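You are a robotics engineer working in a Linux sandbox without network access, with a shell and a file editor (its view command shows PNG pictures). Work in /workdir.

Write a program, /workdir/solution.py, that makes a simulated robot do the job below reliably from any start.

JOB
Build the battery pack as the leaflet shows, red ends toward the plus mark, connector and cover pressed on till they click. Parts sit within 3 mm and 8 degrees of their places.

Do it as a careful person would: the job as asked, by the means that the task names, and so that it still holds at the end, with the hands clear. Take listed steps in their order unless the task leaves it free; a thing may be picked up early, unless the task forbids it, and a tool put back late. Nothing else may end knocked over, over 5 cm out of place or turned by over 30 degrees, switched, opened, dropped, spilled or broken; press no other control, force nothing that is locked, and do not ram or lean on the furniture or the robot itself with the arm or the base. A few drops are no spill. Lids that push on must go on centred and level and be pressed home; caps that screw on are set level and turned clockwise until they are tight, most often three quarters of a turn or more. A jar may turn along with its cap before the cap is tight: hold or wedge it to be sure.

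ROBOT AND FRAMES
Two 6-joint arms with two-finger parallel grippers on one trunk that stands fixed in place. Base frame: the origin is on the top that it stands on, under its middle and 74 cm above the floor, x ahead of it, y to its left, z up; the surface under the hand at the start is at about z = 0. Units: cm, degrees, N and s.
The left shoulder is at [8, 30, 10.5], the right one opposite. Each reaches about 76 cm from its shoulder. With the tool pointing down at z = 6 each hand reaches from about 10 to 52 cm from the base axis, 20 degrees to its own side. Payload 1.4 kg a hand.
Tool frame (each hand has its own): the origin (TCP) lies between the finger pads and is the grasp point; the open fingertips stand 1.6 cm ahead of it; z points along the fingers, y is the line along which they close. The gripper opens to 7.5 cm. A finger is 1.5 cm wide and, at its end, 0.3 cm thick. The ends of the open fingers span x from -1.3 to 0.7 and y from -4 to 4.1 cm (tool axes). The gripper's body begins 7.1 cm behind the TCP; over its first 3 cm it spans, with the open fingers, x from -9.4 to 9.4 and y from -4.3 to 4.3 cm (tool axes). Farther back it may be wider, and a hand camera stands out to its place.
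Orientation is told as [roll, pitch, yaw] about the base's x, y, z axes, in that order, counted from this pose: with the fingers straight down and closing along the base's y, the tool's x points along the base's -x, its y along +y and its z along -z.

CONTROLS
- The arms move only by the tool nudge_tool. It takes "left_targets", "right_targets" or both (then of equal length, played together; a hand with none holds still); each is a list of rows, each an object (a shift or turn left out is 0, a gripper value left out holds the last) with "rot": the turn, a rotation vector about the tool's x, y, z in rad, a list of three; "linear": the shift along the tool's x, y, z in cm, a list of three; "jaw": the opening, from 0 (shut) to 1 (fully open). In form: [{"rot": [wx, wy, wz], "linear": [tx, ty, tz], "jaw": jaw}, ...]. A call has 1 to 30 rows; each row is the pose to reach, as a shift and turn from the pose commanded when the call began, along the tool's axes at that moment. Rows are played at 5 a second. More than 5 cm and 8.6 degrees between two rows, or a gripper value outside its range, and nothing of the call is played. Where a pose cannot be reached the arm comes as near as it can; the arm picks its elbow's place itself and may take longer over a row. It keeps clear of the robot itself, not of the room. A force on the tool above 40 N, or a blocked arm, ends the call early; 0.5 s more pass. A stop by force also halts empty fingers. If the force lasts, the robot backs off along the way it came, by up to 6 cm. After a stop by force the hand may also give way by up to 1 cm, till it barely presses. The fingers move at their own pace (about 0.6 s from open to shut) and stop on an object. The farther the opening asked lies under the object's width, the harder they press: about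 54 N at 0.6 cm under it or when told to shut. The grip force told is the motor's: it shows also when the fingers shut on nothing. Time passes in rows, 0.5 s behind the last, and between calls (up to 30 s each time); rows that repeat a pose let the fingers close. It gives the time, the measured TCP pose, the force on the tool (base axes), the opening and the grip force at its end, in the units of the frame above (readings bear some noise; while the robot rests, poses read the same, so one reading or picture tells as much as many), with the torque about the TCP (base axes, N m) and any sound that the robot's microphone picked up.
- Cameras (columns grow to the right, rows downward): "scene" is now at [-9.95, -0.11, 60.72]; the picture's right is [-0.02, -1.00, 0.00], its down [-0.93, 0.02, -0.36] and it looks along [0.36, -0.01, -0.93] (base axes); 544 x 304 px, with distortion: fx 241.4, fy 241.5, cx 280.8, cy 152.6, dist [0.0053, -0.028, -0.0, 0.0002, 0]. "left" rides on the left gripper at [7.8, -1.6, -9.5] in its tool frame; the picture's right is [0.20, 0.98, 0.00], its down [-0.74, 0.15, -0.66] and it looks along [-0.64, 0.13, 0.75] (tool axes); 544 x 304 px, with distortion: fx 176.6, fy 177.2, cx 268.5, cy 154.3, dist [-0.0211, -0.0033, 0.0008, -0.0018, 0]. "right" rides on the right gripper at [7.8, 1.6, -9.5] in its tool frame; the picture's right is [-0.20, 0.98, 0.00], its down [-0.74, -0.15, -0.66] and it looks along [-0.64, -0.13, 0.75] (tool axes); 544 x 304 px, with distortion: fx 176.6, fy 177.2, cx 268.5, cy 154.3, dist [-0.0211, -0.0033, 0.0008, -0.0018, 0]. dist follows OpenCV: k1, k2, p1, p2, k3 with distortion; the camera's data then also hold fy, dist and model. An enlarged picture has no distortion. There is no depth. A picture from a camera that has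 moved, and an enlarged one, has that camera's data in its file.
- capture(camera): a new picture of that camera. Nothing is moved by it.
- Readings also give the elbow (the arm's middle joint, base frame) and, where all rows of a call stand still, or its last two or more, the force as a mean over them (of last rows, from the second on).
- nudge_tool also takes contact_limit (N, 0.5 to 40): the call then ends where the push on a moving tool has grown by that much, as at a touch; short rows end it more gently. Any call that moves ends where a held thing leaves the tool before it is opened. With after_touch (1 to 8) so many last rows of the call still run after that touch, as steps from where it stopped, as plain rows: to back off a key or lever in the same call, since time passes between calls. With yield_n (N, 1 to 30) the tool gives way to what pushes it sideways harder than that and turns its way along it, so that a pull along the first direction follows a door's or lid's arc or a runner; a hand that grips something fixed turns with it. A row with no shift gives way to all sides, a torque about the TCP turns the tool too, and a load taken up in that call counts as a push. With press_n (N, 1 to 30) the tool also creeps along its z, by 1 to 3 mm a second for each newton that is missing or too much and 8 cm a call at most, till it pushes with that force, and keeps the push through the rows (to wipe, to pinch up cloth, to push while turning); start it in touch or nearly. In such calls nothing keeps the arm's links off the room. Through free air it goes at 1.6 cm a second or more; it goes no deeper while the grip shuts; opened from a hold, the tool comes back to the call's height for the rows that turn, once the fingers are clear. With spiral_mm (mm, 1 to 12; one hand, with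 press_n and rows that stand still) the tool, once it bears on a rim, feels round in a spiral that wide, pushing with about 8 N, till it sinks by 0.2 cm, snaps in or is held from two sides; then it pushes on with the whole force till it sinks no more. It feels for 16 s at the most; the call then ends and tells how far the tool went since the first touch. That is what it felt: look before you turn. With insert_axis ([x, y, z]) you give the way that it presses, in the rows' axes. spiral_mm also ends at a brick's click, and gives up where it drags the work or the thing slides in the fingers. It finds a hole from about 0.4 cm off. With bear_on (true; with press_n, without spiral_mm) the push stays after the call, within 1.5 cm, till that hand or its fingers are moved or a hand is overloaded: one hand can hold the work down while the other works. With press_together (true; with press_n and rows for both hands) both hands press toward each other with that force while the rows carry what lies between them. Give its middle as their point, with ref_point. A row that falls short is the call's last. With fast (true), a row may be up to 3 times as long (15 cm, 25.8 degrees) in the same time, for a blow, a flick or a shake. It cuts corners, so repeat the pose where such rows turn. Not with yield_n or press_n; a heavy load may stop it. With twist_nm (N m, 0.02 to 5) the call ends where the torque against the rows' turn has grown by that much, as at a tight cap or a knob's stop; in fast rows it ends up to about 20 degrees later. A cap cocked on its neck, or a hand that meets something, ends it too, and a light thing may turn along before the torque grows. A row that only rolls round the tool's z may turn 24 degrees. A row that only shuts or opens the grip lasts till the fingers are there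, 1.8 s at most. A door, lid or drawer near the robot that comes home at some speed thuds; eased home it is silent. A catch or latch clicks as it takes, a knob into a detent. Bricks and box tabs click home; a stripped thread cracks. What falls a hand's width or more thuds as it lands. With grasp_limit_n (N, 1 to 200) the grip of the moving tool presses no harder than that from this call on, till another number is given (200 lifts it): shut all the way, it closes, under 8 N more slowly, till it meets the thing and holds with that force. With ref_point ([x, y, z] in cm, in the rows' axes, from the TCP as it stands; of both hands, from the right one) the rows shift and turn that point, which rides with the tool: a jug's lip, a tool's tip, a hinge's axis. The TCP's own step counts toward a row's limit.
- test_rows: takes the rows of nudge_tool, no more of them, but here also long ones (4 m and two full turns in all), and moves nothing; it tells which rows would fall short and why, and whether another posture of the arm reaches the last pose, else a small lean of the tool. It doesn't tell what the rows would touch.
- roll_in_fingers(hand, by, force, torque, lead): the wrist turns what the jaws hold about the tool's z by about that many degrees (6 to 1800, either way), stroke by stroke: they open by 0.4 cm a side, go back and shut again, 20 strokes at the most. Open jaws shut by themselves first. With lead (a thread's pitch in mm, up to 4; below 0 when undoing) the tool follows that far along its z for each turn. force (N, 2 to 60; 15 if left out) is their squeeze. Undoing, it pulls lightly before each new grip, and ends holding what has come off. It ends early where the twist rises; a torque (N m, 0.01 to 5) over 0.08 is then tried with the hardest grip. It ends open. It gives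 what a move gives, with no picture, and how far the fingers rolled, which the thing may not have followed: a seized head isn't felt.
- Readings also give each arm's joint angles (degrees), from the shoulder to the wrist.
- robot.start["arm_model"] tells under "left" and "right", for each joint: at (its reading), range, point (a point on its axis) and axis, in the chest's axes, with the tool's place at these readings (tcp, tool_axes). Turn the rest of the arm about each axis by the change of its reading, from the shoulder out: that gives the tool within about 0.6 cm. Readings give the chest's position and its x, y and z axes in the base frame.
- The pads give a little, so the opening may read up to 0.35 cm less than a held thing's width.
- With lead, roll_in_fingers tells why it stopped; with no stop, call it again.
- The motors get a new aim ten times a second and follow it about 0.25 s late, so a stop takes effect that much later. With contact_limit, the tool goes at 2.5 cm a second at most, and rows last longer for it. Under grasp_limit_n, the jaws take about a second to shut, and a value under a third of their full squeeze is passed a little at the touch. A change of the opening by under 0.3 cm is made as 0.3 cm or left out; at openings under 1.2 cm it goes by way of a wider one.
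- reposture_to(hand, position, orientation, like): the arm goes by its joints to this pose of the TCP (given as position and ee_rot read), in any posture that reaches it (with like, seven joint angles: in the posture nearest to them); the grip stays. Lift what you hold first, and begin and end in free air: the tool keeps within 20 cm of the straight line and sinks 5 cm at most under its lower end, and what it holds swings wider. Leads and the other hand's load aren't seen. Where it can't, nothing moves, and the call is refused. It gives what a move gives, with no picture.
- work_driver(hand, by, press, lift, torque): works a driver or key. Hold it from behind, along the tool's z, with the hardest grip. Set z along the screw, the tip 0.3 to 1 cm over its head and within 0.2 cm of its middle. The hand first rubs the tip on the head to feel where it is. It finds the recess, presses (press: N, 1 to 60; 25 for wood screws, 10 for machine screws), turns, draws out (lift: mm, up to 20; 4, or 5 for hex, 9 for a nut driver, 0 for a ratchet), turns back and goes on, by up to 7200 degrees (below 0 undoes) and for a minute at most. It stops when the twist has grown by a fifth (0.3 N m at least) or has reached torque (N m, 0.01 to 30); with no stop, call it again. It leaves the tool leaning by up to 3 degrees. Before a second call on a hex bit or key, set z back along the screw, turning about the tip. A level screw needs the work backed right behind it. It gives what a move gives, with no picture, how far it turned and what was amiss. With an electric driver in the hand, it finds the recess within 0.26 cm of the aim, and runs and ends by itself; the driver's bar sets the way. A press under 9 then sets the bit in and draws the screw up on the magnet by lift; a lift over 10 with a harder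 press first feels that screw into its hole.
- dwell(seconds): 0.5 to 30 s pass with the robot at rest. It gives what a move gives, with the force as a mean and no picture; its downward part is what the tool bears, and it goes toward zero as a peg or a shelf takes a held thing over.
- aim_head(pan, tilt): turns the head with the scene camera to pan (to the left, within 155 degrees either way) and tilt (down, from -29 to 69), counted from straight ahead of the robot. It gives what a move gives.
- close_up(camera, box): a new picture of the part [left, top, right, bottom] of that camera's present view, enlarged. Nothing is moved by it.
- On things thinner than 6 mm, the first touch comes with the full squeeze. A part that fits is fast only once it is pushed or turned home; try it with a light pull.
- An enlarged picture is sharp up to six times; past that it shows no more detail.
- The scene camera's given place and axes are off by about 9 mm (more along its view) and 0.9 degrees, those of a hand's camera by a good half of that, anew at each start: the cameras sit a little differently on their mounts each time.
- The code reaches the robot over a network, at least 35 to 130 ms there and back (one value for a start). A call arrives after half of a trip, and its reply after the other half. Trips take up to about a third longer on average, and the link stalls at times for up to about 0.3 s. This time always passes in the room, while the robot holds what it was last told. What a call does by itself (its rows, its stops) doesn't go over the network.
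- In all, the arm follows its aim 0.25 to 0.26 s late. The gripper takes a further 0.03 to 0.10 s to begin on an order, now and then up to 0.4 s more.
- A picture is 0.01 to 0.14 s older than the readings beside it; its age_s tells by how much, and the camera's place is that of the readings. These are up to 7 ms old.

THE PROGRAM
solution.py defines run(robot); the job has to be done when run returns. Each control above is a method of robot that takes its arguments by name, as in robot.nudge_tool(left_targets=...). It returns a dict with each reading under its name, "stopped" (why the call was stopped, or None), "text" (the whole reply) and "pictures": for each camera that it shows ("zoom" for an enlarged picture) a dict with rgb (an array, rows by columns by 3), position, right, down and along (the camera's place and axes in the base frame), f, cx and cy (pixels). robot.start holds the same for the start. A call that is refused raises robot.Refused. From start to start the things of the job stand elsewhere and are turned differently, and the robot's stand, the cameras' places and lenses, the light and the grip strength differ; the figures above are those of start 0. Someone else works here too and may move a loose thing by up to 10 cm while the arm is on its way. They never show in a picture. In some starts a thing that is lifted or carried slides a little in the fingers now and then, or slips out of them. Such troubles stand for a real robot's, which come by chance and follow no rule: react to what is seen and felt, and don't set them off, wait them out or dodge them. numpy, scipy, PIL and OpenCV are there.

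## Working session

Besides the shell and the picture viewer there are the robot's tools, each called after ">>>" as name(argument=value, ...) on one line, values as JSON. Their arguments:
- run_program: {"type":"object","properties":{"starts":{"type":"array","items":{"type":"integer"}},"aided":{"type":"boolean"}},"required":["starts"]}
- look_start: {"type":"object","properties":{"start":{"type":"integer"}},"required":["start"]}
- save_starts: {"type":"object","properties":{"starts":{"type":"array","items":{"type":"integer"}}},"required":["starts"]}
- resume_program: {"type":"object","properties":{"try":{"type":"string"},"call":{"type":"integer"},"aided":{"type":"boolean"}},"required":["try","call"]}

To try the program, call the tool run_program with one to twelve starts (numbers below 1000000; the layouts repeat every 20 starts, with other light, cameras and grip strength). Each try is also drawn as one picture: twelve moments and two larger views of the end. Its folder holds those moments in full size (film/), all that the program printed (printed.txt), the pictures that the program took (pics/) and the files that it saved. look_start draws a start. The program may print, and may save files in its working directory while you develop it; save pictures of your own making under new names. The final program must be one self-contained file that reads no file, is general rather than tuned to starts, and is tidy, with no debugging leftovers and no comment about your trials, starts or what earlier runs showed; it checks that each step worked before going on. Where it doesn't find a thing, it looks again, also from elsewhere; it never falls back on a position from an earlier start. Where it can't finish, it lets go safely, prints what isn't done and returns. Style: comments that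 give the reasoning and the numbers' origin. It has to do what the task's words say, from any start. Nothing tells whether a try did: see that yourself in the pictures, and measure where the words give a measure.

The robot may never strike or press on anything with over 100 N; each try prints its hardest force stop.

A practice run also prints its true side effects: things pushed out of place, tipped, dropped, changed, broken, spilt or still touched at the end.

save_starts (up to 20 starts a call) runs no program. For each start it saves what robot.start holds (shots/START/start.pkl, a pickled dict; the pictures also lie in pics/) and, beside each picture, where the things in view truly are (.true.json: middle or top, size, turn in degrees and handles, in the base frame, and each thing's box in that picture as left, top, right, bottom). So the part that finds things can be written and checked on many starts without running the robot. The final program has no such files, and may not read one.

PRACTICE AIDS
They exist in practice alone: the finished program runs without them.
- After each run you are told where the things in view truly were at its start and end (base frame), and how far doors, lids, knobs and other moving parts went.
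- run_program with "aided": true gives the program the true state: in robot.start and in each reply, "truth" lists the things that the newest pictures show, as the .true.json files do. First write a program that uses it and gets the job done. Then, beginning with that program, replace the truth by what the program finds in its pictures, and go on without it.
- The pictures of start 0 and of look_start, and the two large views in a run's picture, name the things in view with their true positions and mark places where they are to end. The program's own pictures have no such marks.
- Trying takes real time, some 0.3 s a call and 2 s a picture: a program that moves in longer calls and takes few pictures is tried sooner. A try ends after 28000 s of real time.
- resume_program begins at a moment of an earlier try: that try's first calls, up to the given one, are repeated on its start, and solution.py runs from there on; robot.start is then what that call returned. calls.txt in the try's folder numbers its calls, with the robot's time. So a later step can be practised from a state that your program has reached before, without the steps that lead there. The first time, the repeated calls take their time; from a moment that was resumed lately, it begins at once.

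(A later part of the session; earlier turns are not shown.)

```bash
cd /workdir && cat dev/src/20_vision.py dev/src/25_search.py
```

```text
# ------------------------------------------------------------------- fitting to pictures

def camera_pose(picture):
    """The pose of a camera in the base frame, as the robot reads it."""
    axes = np.array([picture[k] for k in ("right", "down", "along")]).T
    return frame(picture["position"], Rotation.from_matrix(axes).as_matrix())


def chroma(colour):
    """Red-green and yellow-blue content, whatever the brightness."""
    r, g, b = np.moveaxis(colour, -1, 0)
    return np.stack([r - g, (r + g) / 2 - b], -1) / ((r + g + b)[..., None] / 3 + .08)


def contrast(step):
    """A colour step with its brightness counted down: shadows change that the most."""
    return step - .5 * step.mean(-1, keepdims=True)


def table_colour(picture):
    """The table fills most of any wide picture, so the commonest bright colour is its own."""
    pixels = picture["rgb"][::3, ::3].reshape(-1, 3).astype(float)
    pixels = pixels[pixels.sum(1) > np.percentile(pixels.sum(1), 40)]
    colour, tints = np.median(pixels, 0), chroma(pixels / 255)
    for width in (.15, .08, .04, .04):
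        colour = np.median(pixels[norm(tints - chroma(colour / 255), axis=1) < width], 0)
    return colour


def lens(picture):
    return np.array([[picture["f"], 0, picture["cx"]], [0, picture["f"], picture["cy"]], [0, 0, 1]])


def stitched(tiles):
    """Enlarged pictures joined into one. Each has its own exposure, so each is made as
    bright as those before it where they overlap."""
    f = max(tile["f"] for tile in tiles)
    corners = np.array([inv(lens(tile)) @ (u, v, 1) for tile in tiles
                        for u, v in ((0, 0), np.subtract(tile["rgb"].shape[1::-1], 1))])[:, :2] * f
    cx, cy = -corners.min(0)
    size = tuple(np.ptp(corners, axis=0).astype(int) + 1)
    joined = {"f": f, "cx": cx, "cy": cy, "rgb": np.zeros((*size[::-1], 3), np.float32)}
    for tile in tiles:
        warp, rgb = (lens(joined) @ inv(lens(tile)))[:2], tile["rgb"].astype(np.float32)
        inside = cv2.warpAffine(np.ones(rgb.shape[:2]), warp, size, flags=cv2.INTER_NEAREST) > 0
        new = cv2.warpAffine(rgb, warp, size, flags=cv2.INTER_CUBIC, borderMode=cv2.BORDER_REPLICATE)[inside]
        old = joined["rgb"][inside]
        fair = (np.maximum(new, old).max(1) < 250) & (np.minimum(new, old).max(1) > 10)
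        joined["rgb"][inside] = new * (old[fair].sum() + 1) / (new[fair].sum() + 1)
    return joined


class View:
    """One picture without distortion, its colours divided by the table's."""

    def __init__(self, picture, white, pose):
        self.f, self.centre = picture["f"], np.array([picture["cx"], picture["cy"]])
        self.image = (picture["rgb"] / white).astype(np.float32)
        self.size = np.array(self.image.shape[1::-1])
        self.pose = pose

    @property
    def eye(self):
        return self.pose[:3, 3]

    def rays(self, pixels):
        local = np.concatenate([(pixels - self.centre) / self.f, np.ones_like(pixels[..., :1])], -1)
        return unit(local) @ self.pose[:3, :3].T

    def project(self, points):
        local = carry(inv(self.pose), points)
        return self.f * local[..., :2] / np.maximum(local[..., 2:], 1e-3) + self.centre

    def shows(self, pixels, margin=2):
        return ((pixels > margin) & (pixels < self.size - 1 - margin)).all(-1)

    def sample(self, pixels, blur=.7):
        image = cv2.GaussianBlur(self.image, (0, 0), blur)
        pixels = pixels.astype(np.float32)
        return cv2.remap(image, pixels[..., 0], pixels[..., 1], cv2.INTER_LINEAR,
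                         borderMode=cv2.BORDER_REPLICATE)


def cast_all(things, eye, rays):
    """Distance and colour at which rays first meet any of the (shape, pose) pairs."""
    depth, colour = np.full(len(rays), np.inf), np.ones((len(rays), 3))
    for shape, pose in things:
        d, c, normal = shape.cast(pose, eye, rays)
        colour[d < depth] = lit(c, normal)[d < depth]
        depth = np.minimum(depth, d)
    return depth, colour


def outline(shape, pose, view, others, spacing):
    """Points on the edges that the view should show.

    Gives the points, the edge's normal in the picture, the colours expected before and
    behind the edge along that normal, and whether it is a crease between two seen faces.
    """
    eye = view.eye
    ends, normals = carry(pose, shape.edges[:, :2]), shape.edges[:, 2:] @ pose[:3, :3].T
    facing = np.einsum("eki,ei->ek", normals, unit(eye - ends.mean(1)))
    order = np.argsort(-facing, axis=1)
    normals = np.take_along_axis(normals, order[..., None], 1)
    crease = facing.min(1) > 0
    smooth = shape.edge_plain | (np.sum(normals[:, 0] * normals[:, 1], 1) > .9)
    wanted = (facing.max(1) > 0) & ~(crease & smooth)
    along = ends[:, 1] - ends[:, 0]
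    sight = ends.mean(1) - eye
    pixels = view.f * norm(np.cross(along, unit(sight)), axis=1) / norm(sight, axis=1)
    count = np.where(wanted & (pixels > 1.5), np.clip(np.round(pixels / spacing), 1, 200), 0)
    count = count.astype(int)
    e = np.repeat(np.arange(len(count)), count)
    share = (np.arange(len(e)) - np.repeat(np.cumsum(count) - count, count) + .5) / count[e]
    points = ends[e, 0] + along[e] * share[:, None]
    seen = view.shows(view.project(points))
    e, points = e[seen], points[seen]
    front, back, along, crease = normals[e, 0], normals[e, 1], unit(along[e]), crease[e]
    # 'out' leads across the line of sight, away from the face that is turned to the camera.
    out = unit(np.cross(points - eye, along))
    out *= np.sign(np.sum(out * (back - front * np.sum(front * back, 1)[:, None]), 1))[:, None]
    bulge = np.where(crease[:, None], unit(front + back), out)
    points = points + shape.edge_radius[e, None] * (bulge - front - back)
    distance = norm(points - eye, axis=1)
    rays = unit(points + out * (distance / view.f * .7)[:, None] - eye)
    depth, behind = cast_all(others, eye, rays)
    own_depth, *own = shape.cast(pose, eye, rays, skip=shape.owner[e])
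    behind = np.where((own_depth < depth)[:, None], lit(*own, rays, behind), behind)
    before = lit(shape.edge_colour[e], front, rays, behind)
    behind[crease] = lit(shape.edge_colour[e], back, rays, behind)[crease]
    seen = np.minimum(depth, own_depth) > distance * (1 - 3 / view.f) - .02
    seen &= norm(behind - before, axis=1) > .12 * norm(behind + before, axis=1) / 2
    tangent = unit(view.project(points + .01 * along) - view.project(points))
    normal = tangent[:, ::-1] * (1, -1)
    side = np.sum(normal * (view.project(points + .01 * out) - view.project(points)), 1)
    return [a[seen] for a in (points, normal * np.sign(side)[:, None], before, behind, crease)]


def edge_candidates(view, pixels, normal, before, behind, reach):
    """Places along each normal (in pixels) where the picture has the expected colour step,
    each with a score from 0 to 1."""
    step = max(1., reach / 14)
    offsets = step * np.arange(-np.ceil(reach / step) - 3, np.ceil(reach / step) + 3.5)
    line = pixels[:, None] + normal[:, None] * offsets[:, None]
    aside = normal[:, None, ::-1] * (1.5, -1.5)
    strips = view.sample(np.vstack([line - aside, line, line + aside]), .7 * step)
    profile = strips.reshape(3, *line.shape[:2], 3).mean(0)
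    rise = contrast(profile[:, 2:] - profile[:, :-2])
    strength = norm(rise, axis=2)
    low, mid, high = strength[:, 1:-3], strength[:, 2:-2], strength[:, 3:-1]
    place = offsets[3:-3] + step * .5 * (low - high) / np.minimum(low - 2 * mid + high, -1e-6)
    agree = np.einsum("nki,ni->nk", unit(rise[:, 2:-2]), unit(contrast(behind - before)))
    # Under 0.012 a step is grain; from 0.05 on (a tenth of the case's grey) it is sure.
    score = ((mid >= low) & (mid > high)) * np.clip((mid - .012) / .04, 0, 1)
    score *= np.clip(agree, 0, 1) ** 3 * view.shows(line[:, 3:-3], 1)
    for side, colour in ((profile[:, 1:-5], before), (profile[:, 5:-1], behind)):
        expected = chroma(colour)[:, None]
        score *= np.exp(-.5 * (norm(chroma(side) - expected, axis=2)
                               / (.25 + .3 * norm(expected, axis=2))) ** 2)
    best = np.argsort(-score, axis=1)[:, :6]
    return np.take_along_axis(place, best, 1), np.take_along_axis(score, best, 1)


class Fit:
    """The pose of a shape in some views, found from a guess that may be off by `spread`.

    spread holds three shifts and three turns, in and about the pivot pose. `quality` is the
    share of the expected edges that were found and `error` the spread that remains.
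    Blur and glare swell an outline, which would make a thin part seem much nearer; so that
    swelling is a seventh unknown.
    """

    def __init__(self, shape, guess, views, others, spread, pivot=None, reaches=(10, 4, 2.5)):
        self.pivot = frame(guess[:3, 3]) if pivot is None else pivot
        self.spread = np.append(spread, .02)
        self.step, self.pose = np.zeros(7), guess
        self.quality, self.count, self.error = 0., 0, self.spread
        for stage, reach in enumerate(reaches):
            found = [self.measure(shape, view, others, reach) for view in views]
            found = [f for f in found if f]
            if not found:
                self.quality = 0.
                return
            lever, place, score = (np.vstack(column) for column in zip(*found))
            self.solve(lever, place, score, reach, search=stage == 0 and reach > 5)
            self.pose = displaced(self.step[:6], self.pivot) @ guess

    def measure(self, shape, view, others, reach):
        """For each edge point: its pixels per unit of step, and its candidates."""
        points, normal, before, behind, crease = outline(shape, self.pose, view, others, 4 + reach / 5)
        if len(points) < 4:
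            return None
        pixels = view.project(points)
        pivot = self.pivot @ frame(self.step[:3])
        lever = [np.sum((view.project(carry(displaced(1e-3 * axis, pivot), points)) - pixels)
                        * normal, 1) * 1e3 for axis in np.eye(6)]
        lever.append(~crease * view.f / norm(points - view.eye, axis=1))
        pixels = pixels + normal * (lever[6] * self.step[6])[:, None]
        return np.array(lever).T, *edge_candidates(view, pixels, normal, before, behind, reach)

    def solve(self, lever, place, score, reach, search):
        """Pulls the edges to their candidates, ever more narrowly."""
        prior = np.diag(1 / self.spread ** 2)
        # Neighbouring points share their errors, so many of them count for little more.
        worth = min(1., 150 / len(lever))

        def pull(step, width):
            miss = place - (lever @ step)[:, None]
            weight = score * np.exp(-.5 * (miss / width) ** 2)
            return miss, weight, weight.sum(1)

        def merit(step, width):
            total = self.step + step
            return worth * np.log(.1 + pull(step, width)[2]).sum() - .5 * total @ prior @ total

        def settle(step, widths):
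            for width in widths:
                miss, weight, total = pull(step, width)
                trust = worth * total / (total + .1) / max(width / 2, .4) ** 2
                stiffness = lever.T @ (lever * trust[:, None]) + prior
                aim = (weight * miss).sum(1) / (total + 1e-9)
                step = step + np.linalg.solve(
                    stiffness, lever.T @ (trust * aim) - prior @ (self.step + step))
            return step, stiffness

        last = max(.7, reach / 8)
        starts = [(np.zeros(7), reach / 2)]
        if search:      # a likely wrong neighbour is ruled out by trying many starting poses
            trials = np.random.default_rng(0).normal(size=(400, 7)) * self.spread
            ranked = sorted(trials, key=lambda trial: -merit(trial, reach / 5))
            starts += [(trial, reach / 4) for trial in ranked[:8]]
        results = [settle(step, np.geomspace(width, last, 10)) for step, width in starts]
        step, stiffness = max(results, key=lambda result: merit(result[0], last))
        self.step = self.step + step
        self.count = len(lever)
        self.quality = np.mean(pull(step, max(last, 1.))[2] > .15)
        self.error = np.sqrt(np.diag(inv(stiffness)))



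# ------------------------------------------------------------------- searching pictures

def ramp(value, nought, one):
    return np.clip((value - nought) / (one - nought), 0, 1)


class Search:
    """Finds things in a view by their colours, wherever they rest on the supports."""

    def __init__(self, view, supports):
        self.view, self.supports, self.maps = view, supports, {}
        self.open = (view.image.max(2) > 0).astype(np.float32)
        image = cv2.GaussianBlur(view.image, (0, 0), .7)
        self.tint = chroma(image)
        # The light falls off in shadows and toward the picture's rim, so brightness is taken
        # from the table and the mats nearby. In blue they are alike and white stands out most.
        small = cv2.resize(image, None, fx=1 / 8, fy=1 / 8, interpolation=cv2.INTER_AREA)
        ground = np.min([norm(chroma(small) - chroma(np.array(c)), axis=2) for c in (TABLE, PINK)], 0)
        bare = ((ground < .06) & (small[..., 2] > .55)).astype(np.float32)
        sums = [cv2.GaussianBlur(a, (0, 0), view.f / 100) + 1e-3 for a in (bare * small[..., 2], bare)]
        self.bright = image[..., 2] / cv2.resize(sums[0] / sums[1], tuple(view.size))

    def hide(self, things):
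        """Leaves out the parts of the picture that known things cover."""
        for shape, pose in things:
            for solid in shape.bulk:
                pixels = self.view.project(carry(pose, solid.corners))
                if np.abs(pixels).max() < 1e4:      # all of it is in front of the camera
                    cv2.fillConvexPoly(self.open, cv2.convexHull(np.round(pixels).astype(np.int32)), 0)

    def likeness(self, colour):
        """From 0 to 1 for each pixel. Thin things mix with their ground, so half the
        colour's strength is enough where the hue is right."""
        if colour not in self.maps:
            wanted = chroma(np.array(colour, np.float32))
            if norm(wanted) > .2:
                share = self.tint @ wanted / (wanted @ wanted)
                aside = self.tint @ (wanted[::-1] * (1, -1)) / (wanted @ wanted)
                alike = ramp(share, .25, .55) * np.exp(-(aside / np.maximum(share, .25) / .35) ** 2)
            else:
                shade = (.62, .48) if colour[1] < .5 else (1.08, 1.18)
                alike = ramp(norm(self.tint - wanted, axis=2), .3, .15) * ramp(self.bright, *shade)
            self.maps[colour] = alike.astype(np.float32)
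        return self.maps[colour]

    def match(self, colour, points):
        """How like the colour the points look, and whether they can be seen at all."""
        pixels = self.view.project(points).astype(np.float32)
        return [cv2.remap(image, pixels, None, cv2.INTER_LINEAR)
                for image in (self.likeness(colour), self.open)]

    def score(self, shape, key, poses, thinning=1):
        """For each pose: the area that has its expected colour, less what fails to and
        what spills over the outline; and the same as a share of the whole."""
        points, normals, colours, area = shape.skin
        normals = normals[::thinning] @ poses[:, :3, :3].transpose(0, 2, 1)
        points, colours = carry(poses, points[::thinning]), colours[::thinning]
        facing = np.einsum("nki,ni->nk", normals, unit(self.view.eye - poses[:, :3, 3]))
        right = whole = 1e-6
        for colour in set(map(tuple, colours)) - {STEEL, DARK, OCHRE}:      # mirrors and fine lines
            own = (colours == colour).all(1)
            weight = np.maximum(facing[:, own], 0) * area * thinning
            if colour == WHITE:         # it shows grey but on upward faces
                weight *= normals[:, own, 2] > .7
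            alike, seen = self.match(colour, points[:, own])
            right = right + (weight * seen * alike).sum(1)
            whole = whole + (weight * (.3 + .7 * seen)).sum(1)
        # Of two points over each other beside the thing, one lies outside its outline.
        steps = [s for s in itertools.product(np.linspace(-1, 1, 5), repeat=2) if 1 in np.abs(s)]
        rings = [(shape.low + shape.high) / 2 + np.insert(steps, 2, level, 1) * (shape.size / 2 + (.45, .45, 0))
                 for level in (-1, 1)]
        spill = np.minimum(*[np.multiply(*self.match(key, carry(poses, ring))) for ring in rings])
        share = right / whole - .7 * spill.mean(1)
        return whole * (share - .35), share

    def climb(self, shape, key, pose, second=None):
        """The best pose near a rough one, by random steps that take after the best ones.
        With a search of a second view, its height and tilt are sought, too."""
        def judged(poses, thinning=1):
            return np.mean([s.score(shape, key, poses, thinning) for s in (self, second) if s], 0)

        random, length = np.random.default_rng(0), shape.size[0]
        free = np.eye(6) if second else np.eye(6)[[0, 1, 5]]
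        spread = .2 + length / 8, .2 + min(shape.size[1:]) / 8, .5, 20, 60 / length, 60 / length
        scatter = np.diag(free @ spread) ** 2
        for thinning in (3,) * 7 + (1,) * 3:
            steps = random.multivariate_normal(np.zeros(len(free)), scatter, 16 * len(free))
            merit = judged(pose @ moved(HERE, steps @ free), thinning)[0]
            best = steps[np.argsort(-merit)[:len(steps) // 6]]
            pose = pose @ moved(HERE, best.mean(0) @ free)
            scatter = .3 * scatter + .7 * best.T @ best / len(best)
        return *np.ravel(judged(pose[None])), pose

    def find(self, shape, key, region):
        """Upright poses and their shares, the best first. key is the colour that gives the
        thing away; region tells which places are worth a look."""
        random, eye = np.random.default_rng(0), self.view.eye
        pixels = random.permutation(np.argwhere(self.likeness(key) * self.open > .5))[:40000]
        rays = self.view.rays(pixels[:, ::-1].astype(float))
        rays = rays[rays[:, 2] < -.15]
        ground = eye + rays * cast_all(self.supports, eye, rays)[0][:, None]
        worth = region(ground)
        rays, ground = rays[worth], ground[worth]
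        if not len(rays):
            return []
        # Each square centimetre that shows the colour gets the same number of guesses.
        _, square, count = np.unique(np.round(ground[:, :2]), axis=0, return_inverse=True,
                                     return_counts=True)
        pick = random.choice(len(rays), int(np.clip(150 * len(count), 3000, 20000)),
                             p=1 / count[square.ravel()] / len(count))
        rays, ground = rays[pick], ground[pick]
        # A guess puts a point of the thing's top on a pixel's ray, at any turn.
        points, normals, colours, _ = shape.skin
        marks = points[(colours == key).all(1) & (normals[:, 2] > .5)]
        marks = marks[random.integers(len(marks), size=len(pick))]
        height = ground[:, 2] + marks[:, 2] - shape.low[2]
        poses = (frame(eye + rays * ((height - eye[2]) / rays[:, 2])[:, None])
                 @ turn(random.uniform(0, 360, (len(pick), 1)) * Z) @ frame(-marks))
        # It rests on what lies under its middle, which the ray may have passed over.
        under = np.max([np.where(s.clearance(p, poses[:, :3, 3] * (1, 1, 0)) < .01, 2 * p[2, 3], 0)
                        for s, p in self.supports], 0)
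        poses = shifted(poses, rays * ((under - ground[:, 2]) / rays[:, 2])[:, None])
        merit = np.concatenate([self.score(shape, key, batch, 7)[1]
                                for batch in np.array_split(poses, len(poses) // 3000 + 1)])
        enough, found, best = max(.15, merit.max() / 2), [], []
        while merit.max() >= enough and len(found) < 24:
            pose = poses[merit.argmax()]
            same = norm(poses[:, :3, 3] - pose[:3, 3], axis=1) < shape.size[0] / 3
            merit[same & (poses[:, :3, 0] @ pose[:3, 0] > .7)] = -1
            found.append(self.climb(shape, key, pose))
        for _, share, pose in sorted(found, key=lambda f: -f[0]):
            if share > .3 and all(shape.clearance(other, carry(pose, points[::10])).mean() > .5
                                  for other, _ in best):
                best.append((pose, share))
        return sorted(best, key=lambda b: -b[1])

    def patches(self, mask, height, bridged):
        """Outlines of the large areas in a mask, as they would lie at a height."""
        mask = (mask * self.open).astype(np.uint8)
        bridged = int(bridged * self.view.f / norm(self.view.eye))
        for operation, size in ((cv2.MORPH_OPEN, 5), (cv2.MORPH_CLOSE, bridged)):
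            mask = cv2.morphologyEx(mask, operation, np.ones((size, size)))
        for contour in cv2.findContours(mask, cv2.RETR_EXTERNAL, cv2.CHAIN_APPROX_NONE)[0]:
            rays = self.view.rays(contour[:, 0].astype(float))
            yield (self.view.eye + rays * (height - self.view.eye[2]) / rays[:, 2:])[:, :2]

    def clearings(self, points):
        """How far each point of a 1 cm grid on the table lies from all that isn't bare table."""
        bare = (norm(self.tint, axis=2) < .07) & (self.bright > .75) & (self.bright < 1.12)
        bare = cv2.erode(cv2.medianBlur((bare * self.open).astype(np.uint8), 3), np.ones((7, 7)))
        seen = cv2.remap(bare, self.view.project(points).astype(np.float32), None, cv2.INTER_NEAREST)
        return cv2.distanceTransform(np.pad(seen, 1), cv2.DIST_L2, 5)[1:-1, 1:-1]

    def pads(self):
        """The pink mats that parts lie on, as boxes half a centimetre high."""
        for points in self.patches(self.likeness(PINK) > .6, .4, 3):
            middle, size, yaw = cv2.minAreaRect(points.astype(np.float32))
            if min(size) > 2 and max(size) > 8:
                yield Shape([centred((*size, .5), PINK)]), frame((*middle, .25)) @ turn(yaw * Z)

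    def leaflets(self):
        """Keep-out wedges for the white boards that stand behind the work. They are 26 cm
        high and lean back by 30 degrees or more; their white begins 0.7 cm off the foot."""
        paper = (np.abs(self.tint[..., 0]) < .1) & (self.tint[..., 1] < -.04) & (self.bright > .85)
        for points in self.patches(paper, 0, 1):
            foot = np.percentile(points[:, 0], 2) - .7
            if foot > JIG.high[0] and np.ptp(points[:, 0]) > 20:
                sides = points[points[:, 0] < foot + 12, 1]
                yield Shape([Solid([(x, y, z) for y in (sides.min() - 6, sides.max() + 6)
                                    for x, z in ((foot, 0), (foot + 12, 26), (foot + 30, 26), (foot + 30, 0))],
                                   WHITE)]), HERE
```

```bash
cd /workdir && cat dev/src/30_arm.py
```

```text
# -------------------------------------------------------------------------------- arms

JOINTS = [0, 1, 3, 4, 5, 6]         # the third of the seven readings belongs to no joint
FULL_GAP, WIDE = 7.5, 7.2
# Joints 2 to 5 with the hand pointing down, 12 cm up and 24 or 15 cm from the arm's base.
DRAWN_IN = np.array([[2.6, 103, 74.3, 90], [-17.2, 120.3, 76.9, 90]])
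PARKED = np.r_[-65, DRAWN_IN[0], 0]         # swung outward, clear of the head's view


def skew(vectors):
    return np.cross(np.eye(3), vectors[..., None, :])


class Linkage:
    """An arm's joints as the robot reads them. Works on whole stacks of poses."""

    def __init__(self, start, side):
        model, chest = start["arm_model"][side], start["chest position"]
        self.at, self.range, self.points, axes = (
            np.array(model[key])[JOINTS] for key in ("at", "range", "point", "axis"))
        self.points, self.axes = self.points + chest, unit(axes)
        self.tool = frame(np.add(model["tcp"], chest),
                          Rotation.from_matrix(np.transpose(model["tool_axes"])).as_matrix())

    def forward(self, joints):
        """The tool's poses, and their shift and turn for a degree of each joint."""
        change = np.radians(joints - self.at)[..., None, None]
        cross = skew(self.axes)
        links = np.tile(np.eye(4), joints.shape + (1, 1))
        links[..., :3, :3] += np.sin(change) * cross + (1 - np.cos(change)) * (cross @ cross)
        links[..., :3, 3] = self.points - (links[..., :3, :3] @ self.points[..., None])[..., 0]
        for i in range(1, 6):
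            links[:, i] = links[:, i - 1] @ links[:, i]
        poses = links[:, 5] @ self.tool
        axes = (links[..., :3, :3] @ self.axes[..., None])[..., 0]
        points = (links[..., :3, :3] @ self.points[..., None])[..., 0] + links[..., :3, 3]
        shifts = np.radians(np.cross(axes, poses[:, None, :3, 3] - points))
        return poses, np.concatenate([shifts, axes], 2).transpose(0, 2, 1)

    def inverse(self, goals):
        """Joint angles for the goals, and the degrees left to the nearest joint's end
        (below 0 where a goal is out of reach)."""
        offset = goals[:, :2, 3] - self.points[0, :2]
        bearing = np.degrees(np.arctan2(offset[:, 1], offset[:, 0]))
        yaw = np.degrees(np.arctan2(-goals[:, 0, 1], goals[:, 1, 1]))
        joints = np.tile([0., 25, 85, 60, 90, 0], (len(goals), 1))
        sense = np.sign(self.axes[0, 2])        # the left arm is the right one's mirror image
        joints[:, 0], joints[:, 5] = sense * bearing, sense * ((bearing - yaw + 180) % 360 - 180)
        weight = np.array([1, 1, 1, .3, .3, .3])        # a degree counts as 3 mm
        for _ in range(25):
            poses, jacobian = self.forward(joints)
            miss, jacobian = between(poses, goals) * weight, jacobian * weight[:, None]
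            back = jacobian.transpose(0, 2, 1)
            step = np.linalg.solve(back @ jacobian + 1e-4 * np.eye(6), back @ miss[..., None])
            step = step[..., 0] / np.maximum(1, np.abs(step).max(1) / 15)
            joints = np.clip(joints + step, *self.range.T)
            if np.abs(step).max() < 1e-3:
                break
        room = np.minimum(joints - self.range[:, 0], self.range[:, 1] - joints).min(1)
        return joints, np.where(norm(miss, axis=1) < .02, room, -1)


class Arm:
    """One arm: where its hand truly is, and how to bring it somewhere."""

    # What the readings may be off by: the base's place, each joint's zero, the hand's seat
    # on the wrist, and the sag of the three lifting joints for 30 cm of reach.
    DOUBT = np.r_[1.5, 1.5, .2, 1.5, 1, 1.5, 3, 2.5, 2.5, .4, .4, .3, .7, .7, 1, .5, .5, .5]
    PLAY = np.array([.07, .07, .07, .15, .15, .15])         # left over by the gears' play

    def __init__(self, rig, side):
        self.rig, self.side = rig, side
        self.linkage = Linkage(rig.readings, side)
        self.commanded = self.read
        self.mount = inv(self.read) @ camera_pose(rig.readings["pictures"][side])
        self.stiffness, self.evidence = np.diag(1 / self.DOUBT ** 2), np.zeros(len(self.DOUBT))
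        self.last_joints, self.last_rest = self.joints, np.zeros(6)
        self.load = self.grip = None        # the held part, and its pose in the tool frame
        self.met_jig = False

    # -- readings

    def reading(self, name):
        return self.rig.readings[f"{self.side}_{name}"]

    @property
    def read(self):
        axes = Rotation.from_euler("xyz", self.reading("ee_rot"), degrees=True).as_matrix()
        return frame(self.reading("position"), axes @ np.diag([-1, 1, -1]))

    @property
    def joints(self):
        return np.array(self.reading("joint angles"))[JOINTS]

    @property
    def gap(self):
        return self.reading("finger_gap")

    def grips(self, width):
        """The pads give by up to 0.35 cm, and empty fingers shut to nothing."""
        return max(width - .4, .05) < self.gap < width + .25

    # -- from readings to the truth and back

    def error_terms(self, joints):
        poses, jacobian = self.linkage.forward(joints)
        seat = np.zeros_like(jacobian)
        seat[:, :3, :3] = seat[:, 3:, 3:] = poses[:, :3, :3]
        reach = norm(poses[:, :2, 3] - self.linkage.points[0, :2], axis=1)[:, None, None]
        base = np.broadcast_to(np.eye(6, 3), (len(joints), 6, 3))
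        return np.concatenate([base, jacobian, seat, jacobian[..., 1:4] * (reach / 30 - 1)], 2)

    def error(self, joints):
        """Shift and turn from the read to the true hand. What the fitted terms left
        unexplained at the last look still holds nearby."""
        near = np.exp(-.5 * np.sum(((joints - self.last_joints) / 15) ** 2, 1))
        fitted = np.linalg.solve(self.stiffness, self.evidence)
        return self.error_terms(joints) @ fitted + near[:, None] * self.last_rest

    def learn(self, true_hand):
        """Takes in where a look at the jig has shown the hand to be."""
        joints = self.joints[None]
        terms, seen = self.error_terms(joints)[0], between(self.read, inv(self.rig.base) @ true_hand)
        # A second look from the same posture tells nothing new about the terms.
        if not self.evidence.any() or norm(joints - self.last_joints) > 6:
            self.stiffness += terms.T @ (terms / self.PLAY[:, None] ** 2)
            self.evidence += terms.T @ (seen / self.PLAY ** 2)
        self.last_joints = joints[0]
        self.last_rest = seen - terms @ np.linalg.solve(self.stiffness, self.evidence)

    def move_origin(self, by):
        """Takes in that the TCP lies elsewhere than thought, seen from the hand's camera."""
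        self.mount = frame(-by) @ self.mount
        self.evidence += self.stiffness[:, 9:12] @ by       # the terms of the hand's seat

    @property
    def hand(self):
        return self.rig.base @ moved(self.read, self.error(self.joints[None])[0])

    @property
    def fingers(self):
        return fingers_shape(round(max(self.gap, 0), 2)), self.hand

    @property
    def tips(self):
        return carry(self.hand, hand_points(self.gap)[0])

    @property
    def limbs(self):
        """The arm's rough bulk, for what it hides from the head's camera."""
        wrist = carry(self.read, np.array([[-4.4, 0, -24], [-2, 0, -2]]))
        ends = [self.linkage.points[1], np.array(self.reading("elbow")), *wrist]
        return Shape([rod(a, b, 7) for a, b in zip(ends, ends[1:])]), self.rig.base

    def look(self, points=None, zoom=1.):
        return self.rig.look(self.side, self.hand @ self.mount, points, zoom)

    def hands_at(self, joints):
        return self.rig.base @ moved(self.linkage.forward(joints)[0], self.error(joints))

    def solve(self, hands):
        """Readings, joint angles and room to the joints' ends with the hand at these poses."""
        readings = goals = inv(self.rig.base) @ hands
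        joints, room = self.linkage.inverse(goals)
        for _ in range(2):
            readings = moved(goals, -self.error(joints))
            joints, room = self.linkage.inverse(readings)
        return readings, joints, room

    # -- moving

    def rows(self, poses, longest=(4.5, 8)):
        """Poses on straight lines from the commanded pose through the given ones."""
        rows = [self.commanded]
        for pose in poses:
            start, step = rows[-1], between(rows[-1], pose)
            count = int(np.ceil(max(norm(step[:3]) / longest[0], norm(step[3:]) / longest[1], 1)))
            rows += [moved(start, step * (i + 1) / count) for i in range(count)]
        return rows[1:]

    def targets(self, rows, gap=None):
        jaw = {} if gap is None else {"jaw": float(np.clip(gap / FULL_GAP, 0, 1))}
        steps = between(np.eye(4), inv(self.commanded) @ np.array(rows))
        return {f"{self.side}_targets": [
            {"linear": step[:3].tolist(), "rot": np.radians(step[3:]).tolist(), **jaw}
            for step in steps]}

    def play(self, poses, gap=None, longest=(4.5, 8), **options):
        """Commands read poses; true if nothing stopped the arm short of the last one."""
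        rows = self.rows(poses, longest)
        while rows:
            batch, rows = rows[:30], rows[30:]
            reply = self.rig.call("nudge_tool", **self.targets(batch, gap), **options)
            stopped = reply["stopped"] or "as far as the arm can" in reply["text"]
            self.commanded = batch[-1]
            if stopped:
                self.relax()
            if self.load and gap is None and not self.grips(self.load.kind.span(inv(self.grip))):
                part, self.load = self.load, None
                part.pose = self.hand @ self.grip
                raise Trouble(f"the {part.kind.name} has slipped out of the fingers", part)
            if stopped:
                return False
        return True

    def relax(self):
        """Commands the pose that is read. That takes the force off whatever the hand bears
        on; and after a press or a stop it is the only way to know the command again."""
        self.commanded = self.read
        try:
            self.rig.call("reposture_to", hand=self.side, position=self.reading("position"),
                          orientation=self.reading("ee_rot"), like=self.reading("joint angles"))
        except self.rig.robot.Refused:
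            pass

    def set_gap(self, gap, **options):
        self.play([self.commanded] * 2, gap, **options)

    def shift(self, by, gap=None, **options):
        """A straight move from the commanded pose."""
        return self.play([shifted(self.commanded, np.asarray(by) @ self.rig.base[:3, :3])],
                         gap, **options)

    def trim(self, hand, tolerance=.05):
        """Brings the hand exactly to a pose nearby.

        A joint sticks up to 0.5 degrees short of its aim and then jumps, so the aim is
        moved on by most of what is missing till the readings agree.
        """
        goal = self.solve(hand[None])[0][0]
        lead = between(goal, self.commanded)
        for attempt in range(7):
            miss = between(self.read, goal)
            if norm(miss[:2]) < tolerance and abs(miss[2]) < .18 and norm(miss[3:]) < .45:
                break
            lead = np.clip(lead + .7 * miss, -.6, .6) if attempt or norm(miss[:3]) < .6 else 0 * miss
            if not self.play([moved(goal, lead)] * 2, longest=(.8, 4)):
                raise Trouble("the hand was stopped short of its place")
        note("   trimmed", between(self.read, goal)) if norm(between(self.read, goal)[:3]) > .25 else 0
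        if norm(between(self.read, goal)[:3]) > .5:
            self.relax()
            raise Trouble("something holds the hand off its place")


class Rig:
    """The robot: its calls, its newest readings and its cameras."""

    def __init__(self, robot):
        self.robot, self.readings = robot, dict(robot.start)
        self.cameras = robot.start["pictures"]
        self.tints = {name: table_colour(picture) for name, picture in self.cameras.items()}
        self.base, self.latched = HERE, False
        self.mishaps = Trouble, robot.Refused
        self.arms = [Arm(self, side) for side in ("left", "right")]

    def call(self, name, **arguments):
        reply = getattr(self.robot, name)(**arguments)
        self.readings.update(reply)
        # A catch snaps as it takes and pops as it lets go.
        for sound in re.findall("snap|click|pop", "".join(re.findall("heard:.*", reply["text"]))):
            self.latched = sound != "pop"
        return reply

    def look(self, camera, pose=None, points=None, zoom=1.):
        """A view from the camera at this pose, enlarged round the points (or all over)."""
        wide = self.cameras[camera]
        size = np.array(wide["rgb"].shape[1::-1], float)
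        low, high, extent = np.zeros(2), size, size / zoom
        boxes = [[*low, *high]] if points is None and zoom > 1 else []
        if points is not None:
            local = carry(inv(pose), points)
            flat = np.clip(local[:, :2] / np.maximum(local[:, 2:], .1), -1.8, 1.8)
            flat *= 1 + wide["dist"][0] * np.sum(flat ** 2, 1, keepdims=True)
            pixels = np.clip(wide["f"] * flat + (wide["cx"], wide["cy"]), 0, size)
            low, high = pixels.min(0), pixels.max(0)
        # As few tiles as cover it, overlapping by a twentieth.
        count = np.ceil(np.maximum((high - low) / extent - .05, .01) / .95 - 1e-6).astype(int)
        places = [(a + b) / 2 + (np.arange(n) - (n - 1) / 2) * .95 * e - e / 2
                  for a, b, n, e in zip(low, high, count, extent)]
        for corner in itertools.product(*places):
            corner = np.clip(corner, 0, size - extent)
            boxes.append([*corner, *(corner + extent)])
        tiles = [self.call("close_up", camera=camera, box=list(map(float, box)))["pictures"]["zoom"]
                 for box in boxes]
        picture = stitched(tiles)
        pixels = picture["rgb"][::5, ::5].reshape(-1, 3) / self.tints[camera]
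        bare = pixels[(norm(chroma(pixels), axis=1) < .06) & (pixels[:, 1] > .7), 1]
        level = np.percentile(bare, 65) if len(bare) > len(pixels) / 20 else 1.2
        return View(picture, self.tints[camera] * level,
                    self.base @ camera_pose(tiles[0]) if pose is None else pose)
```

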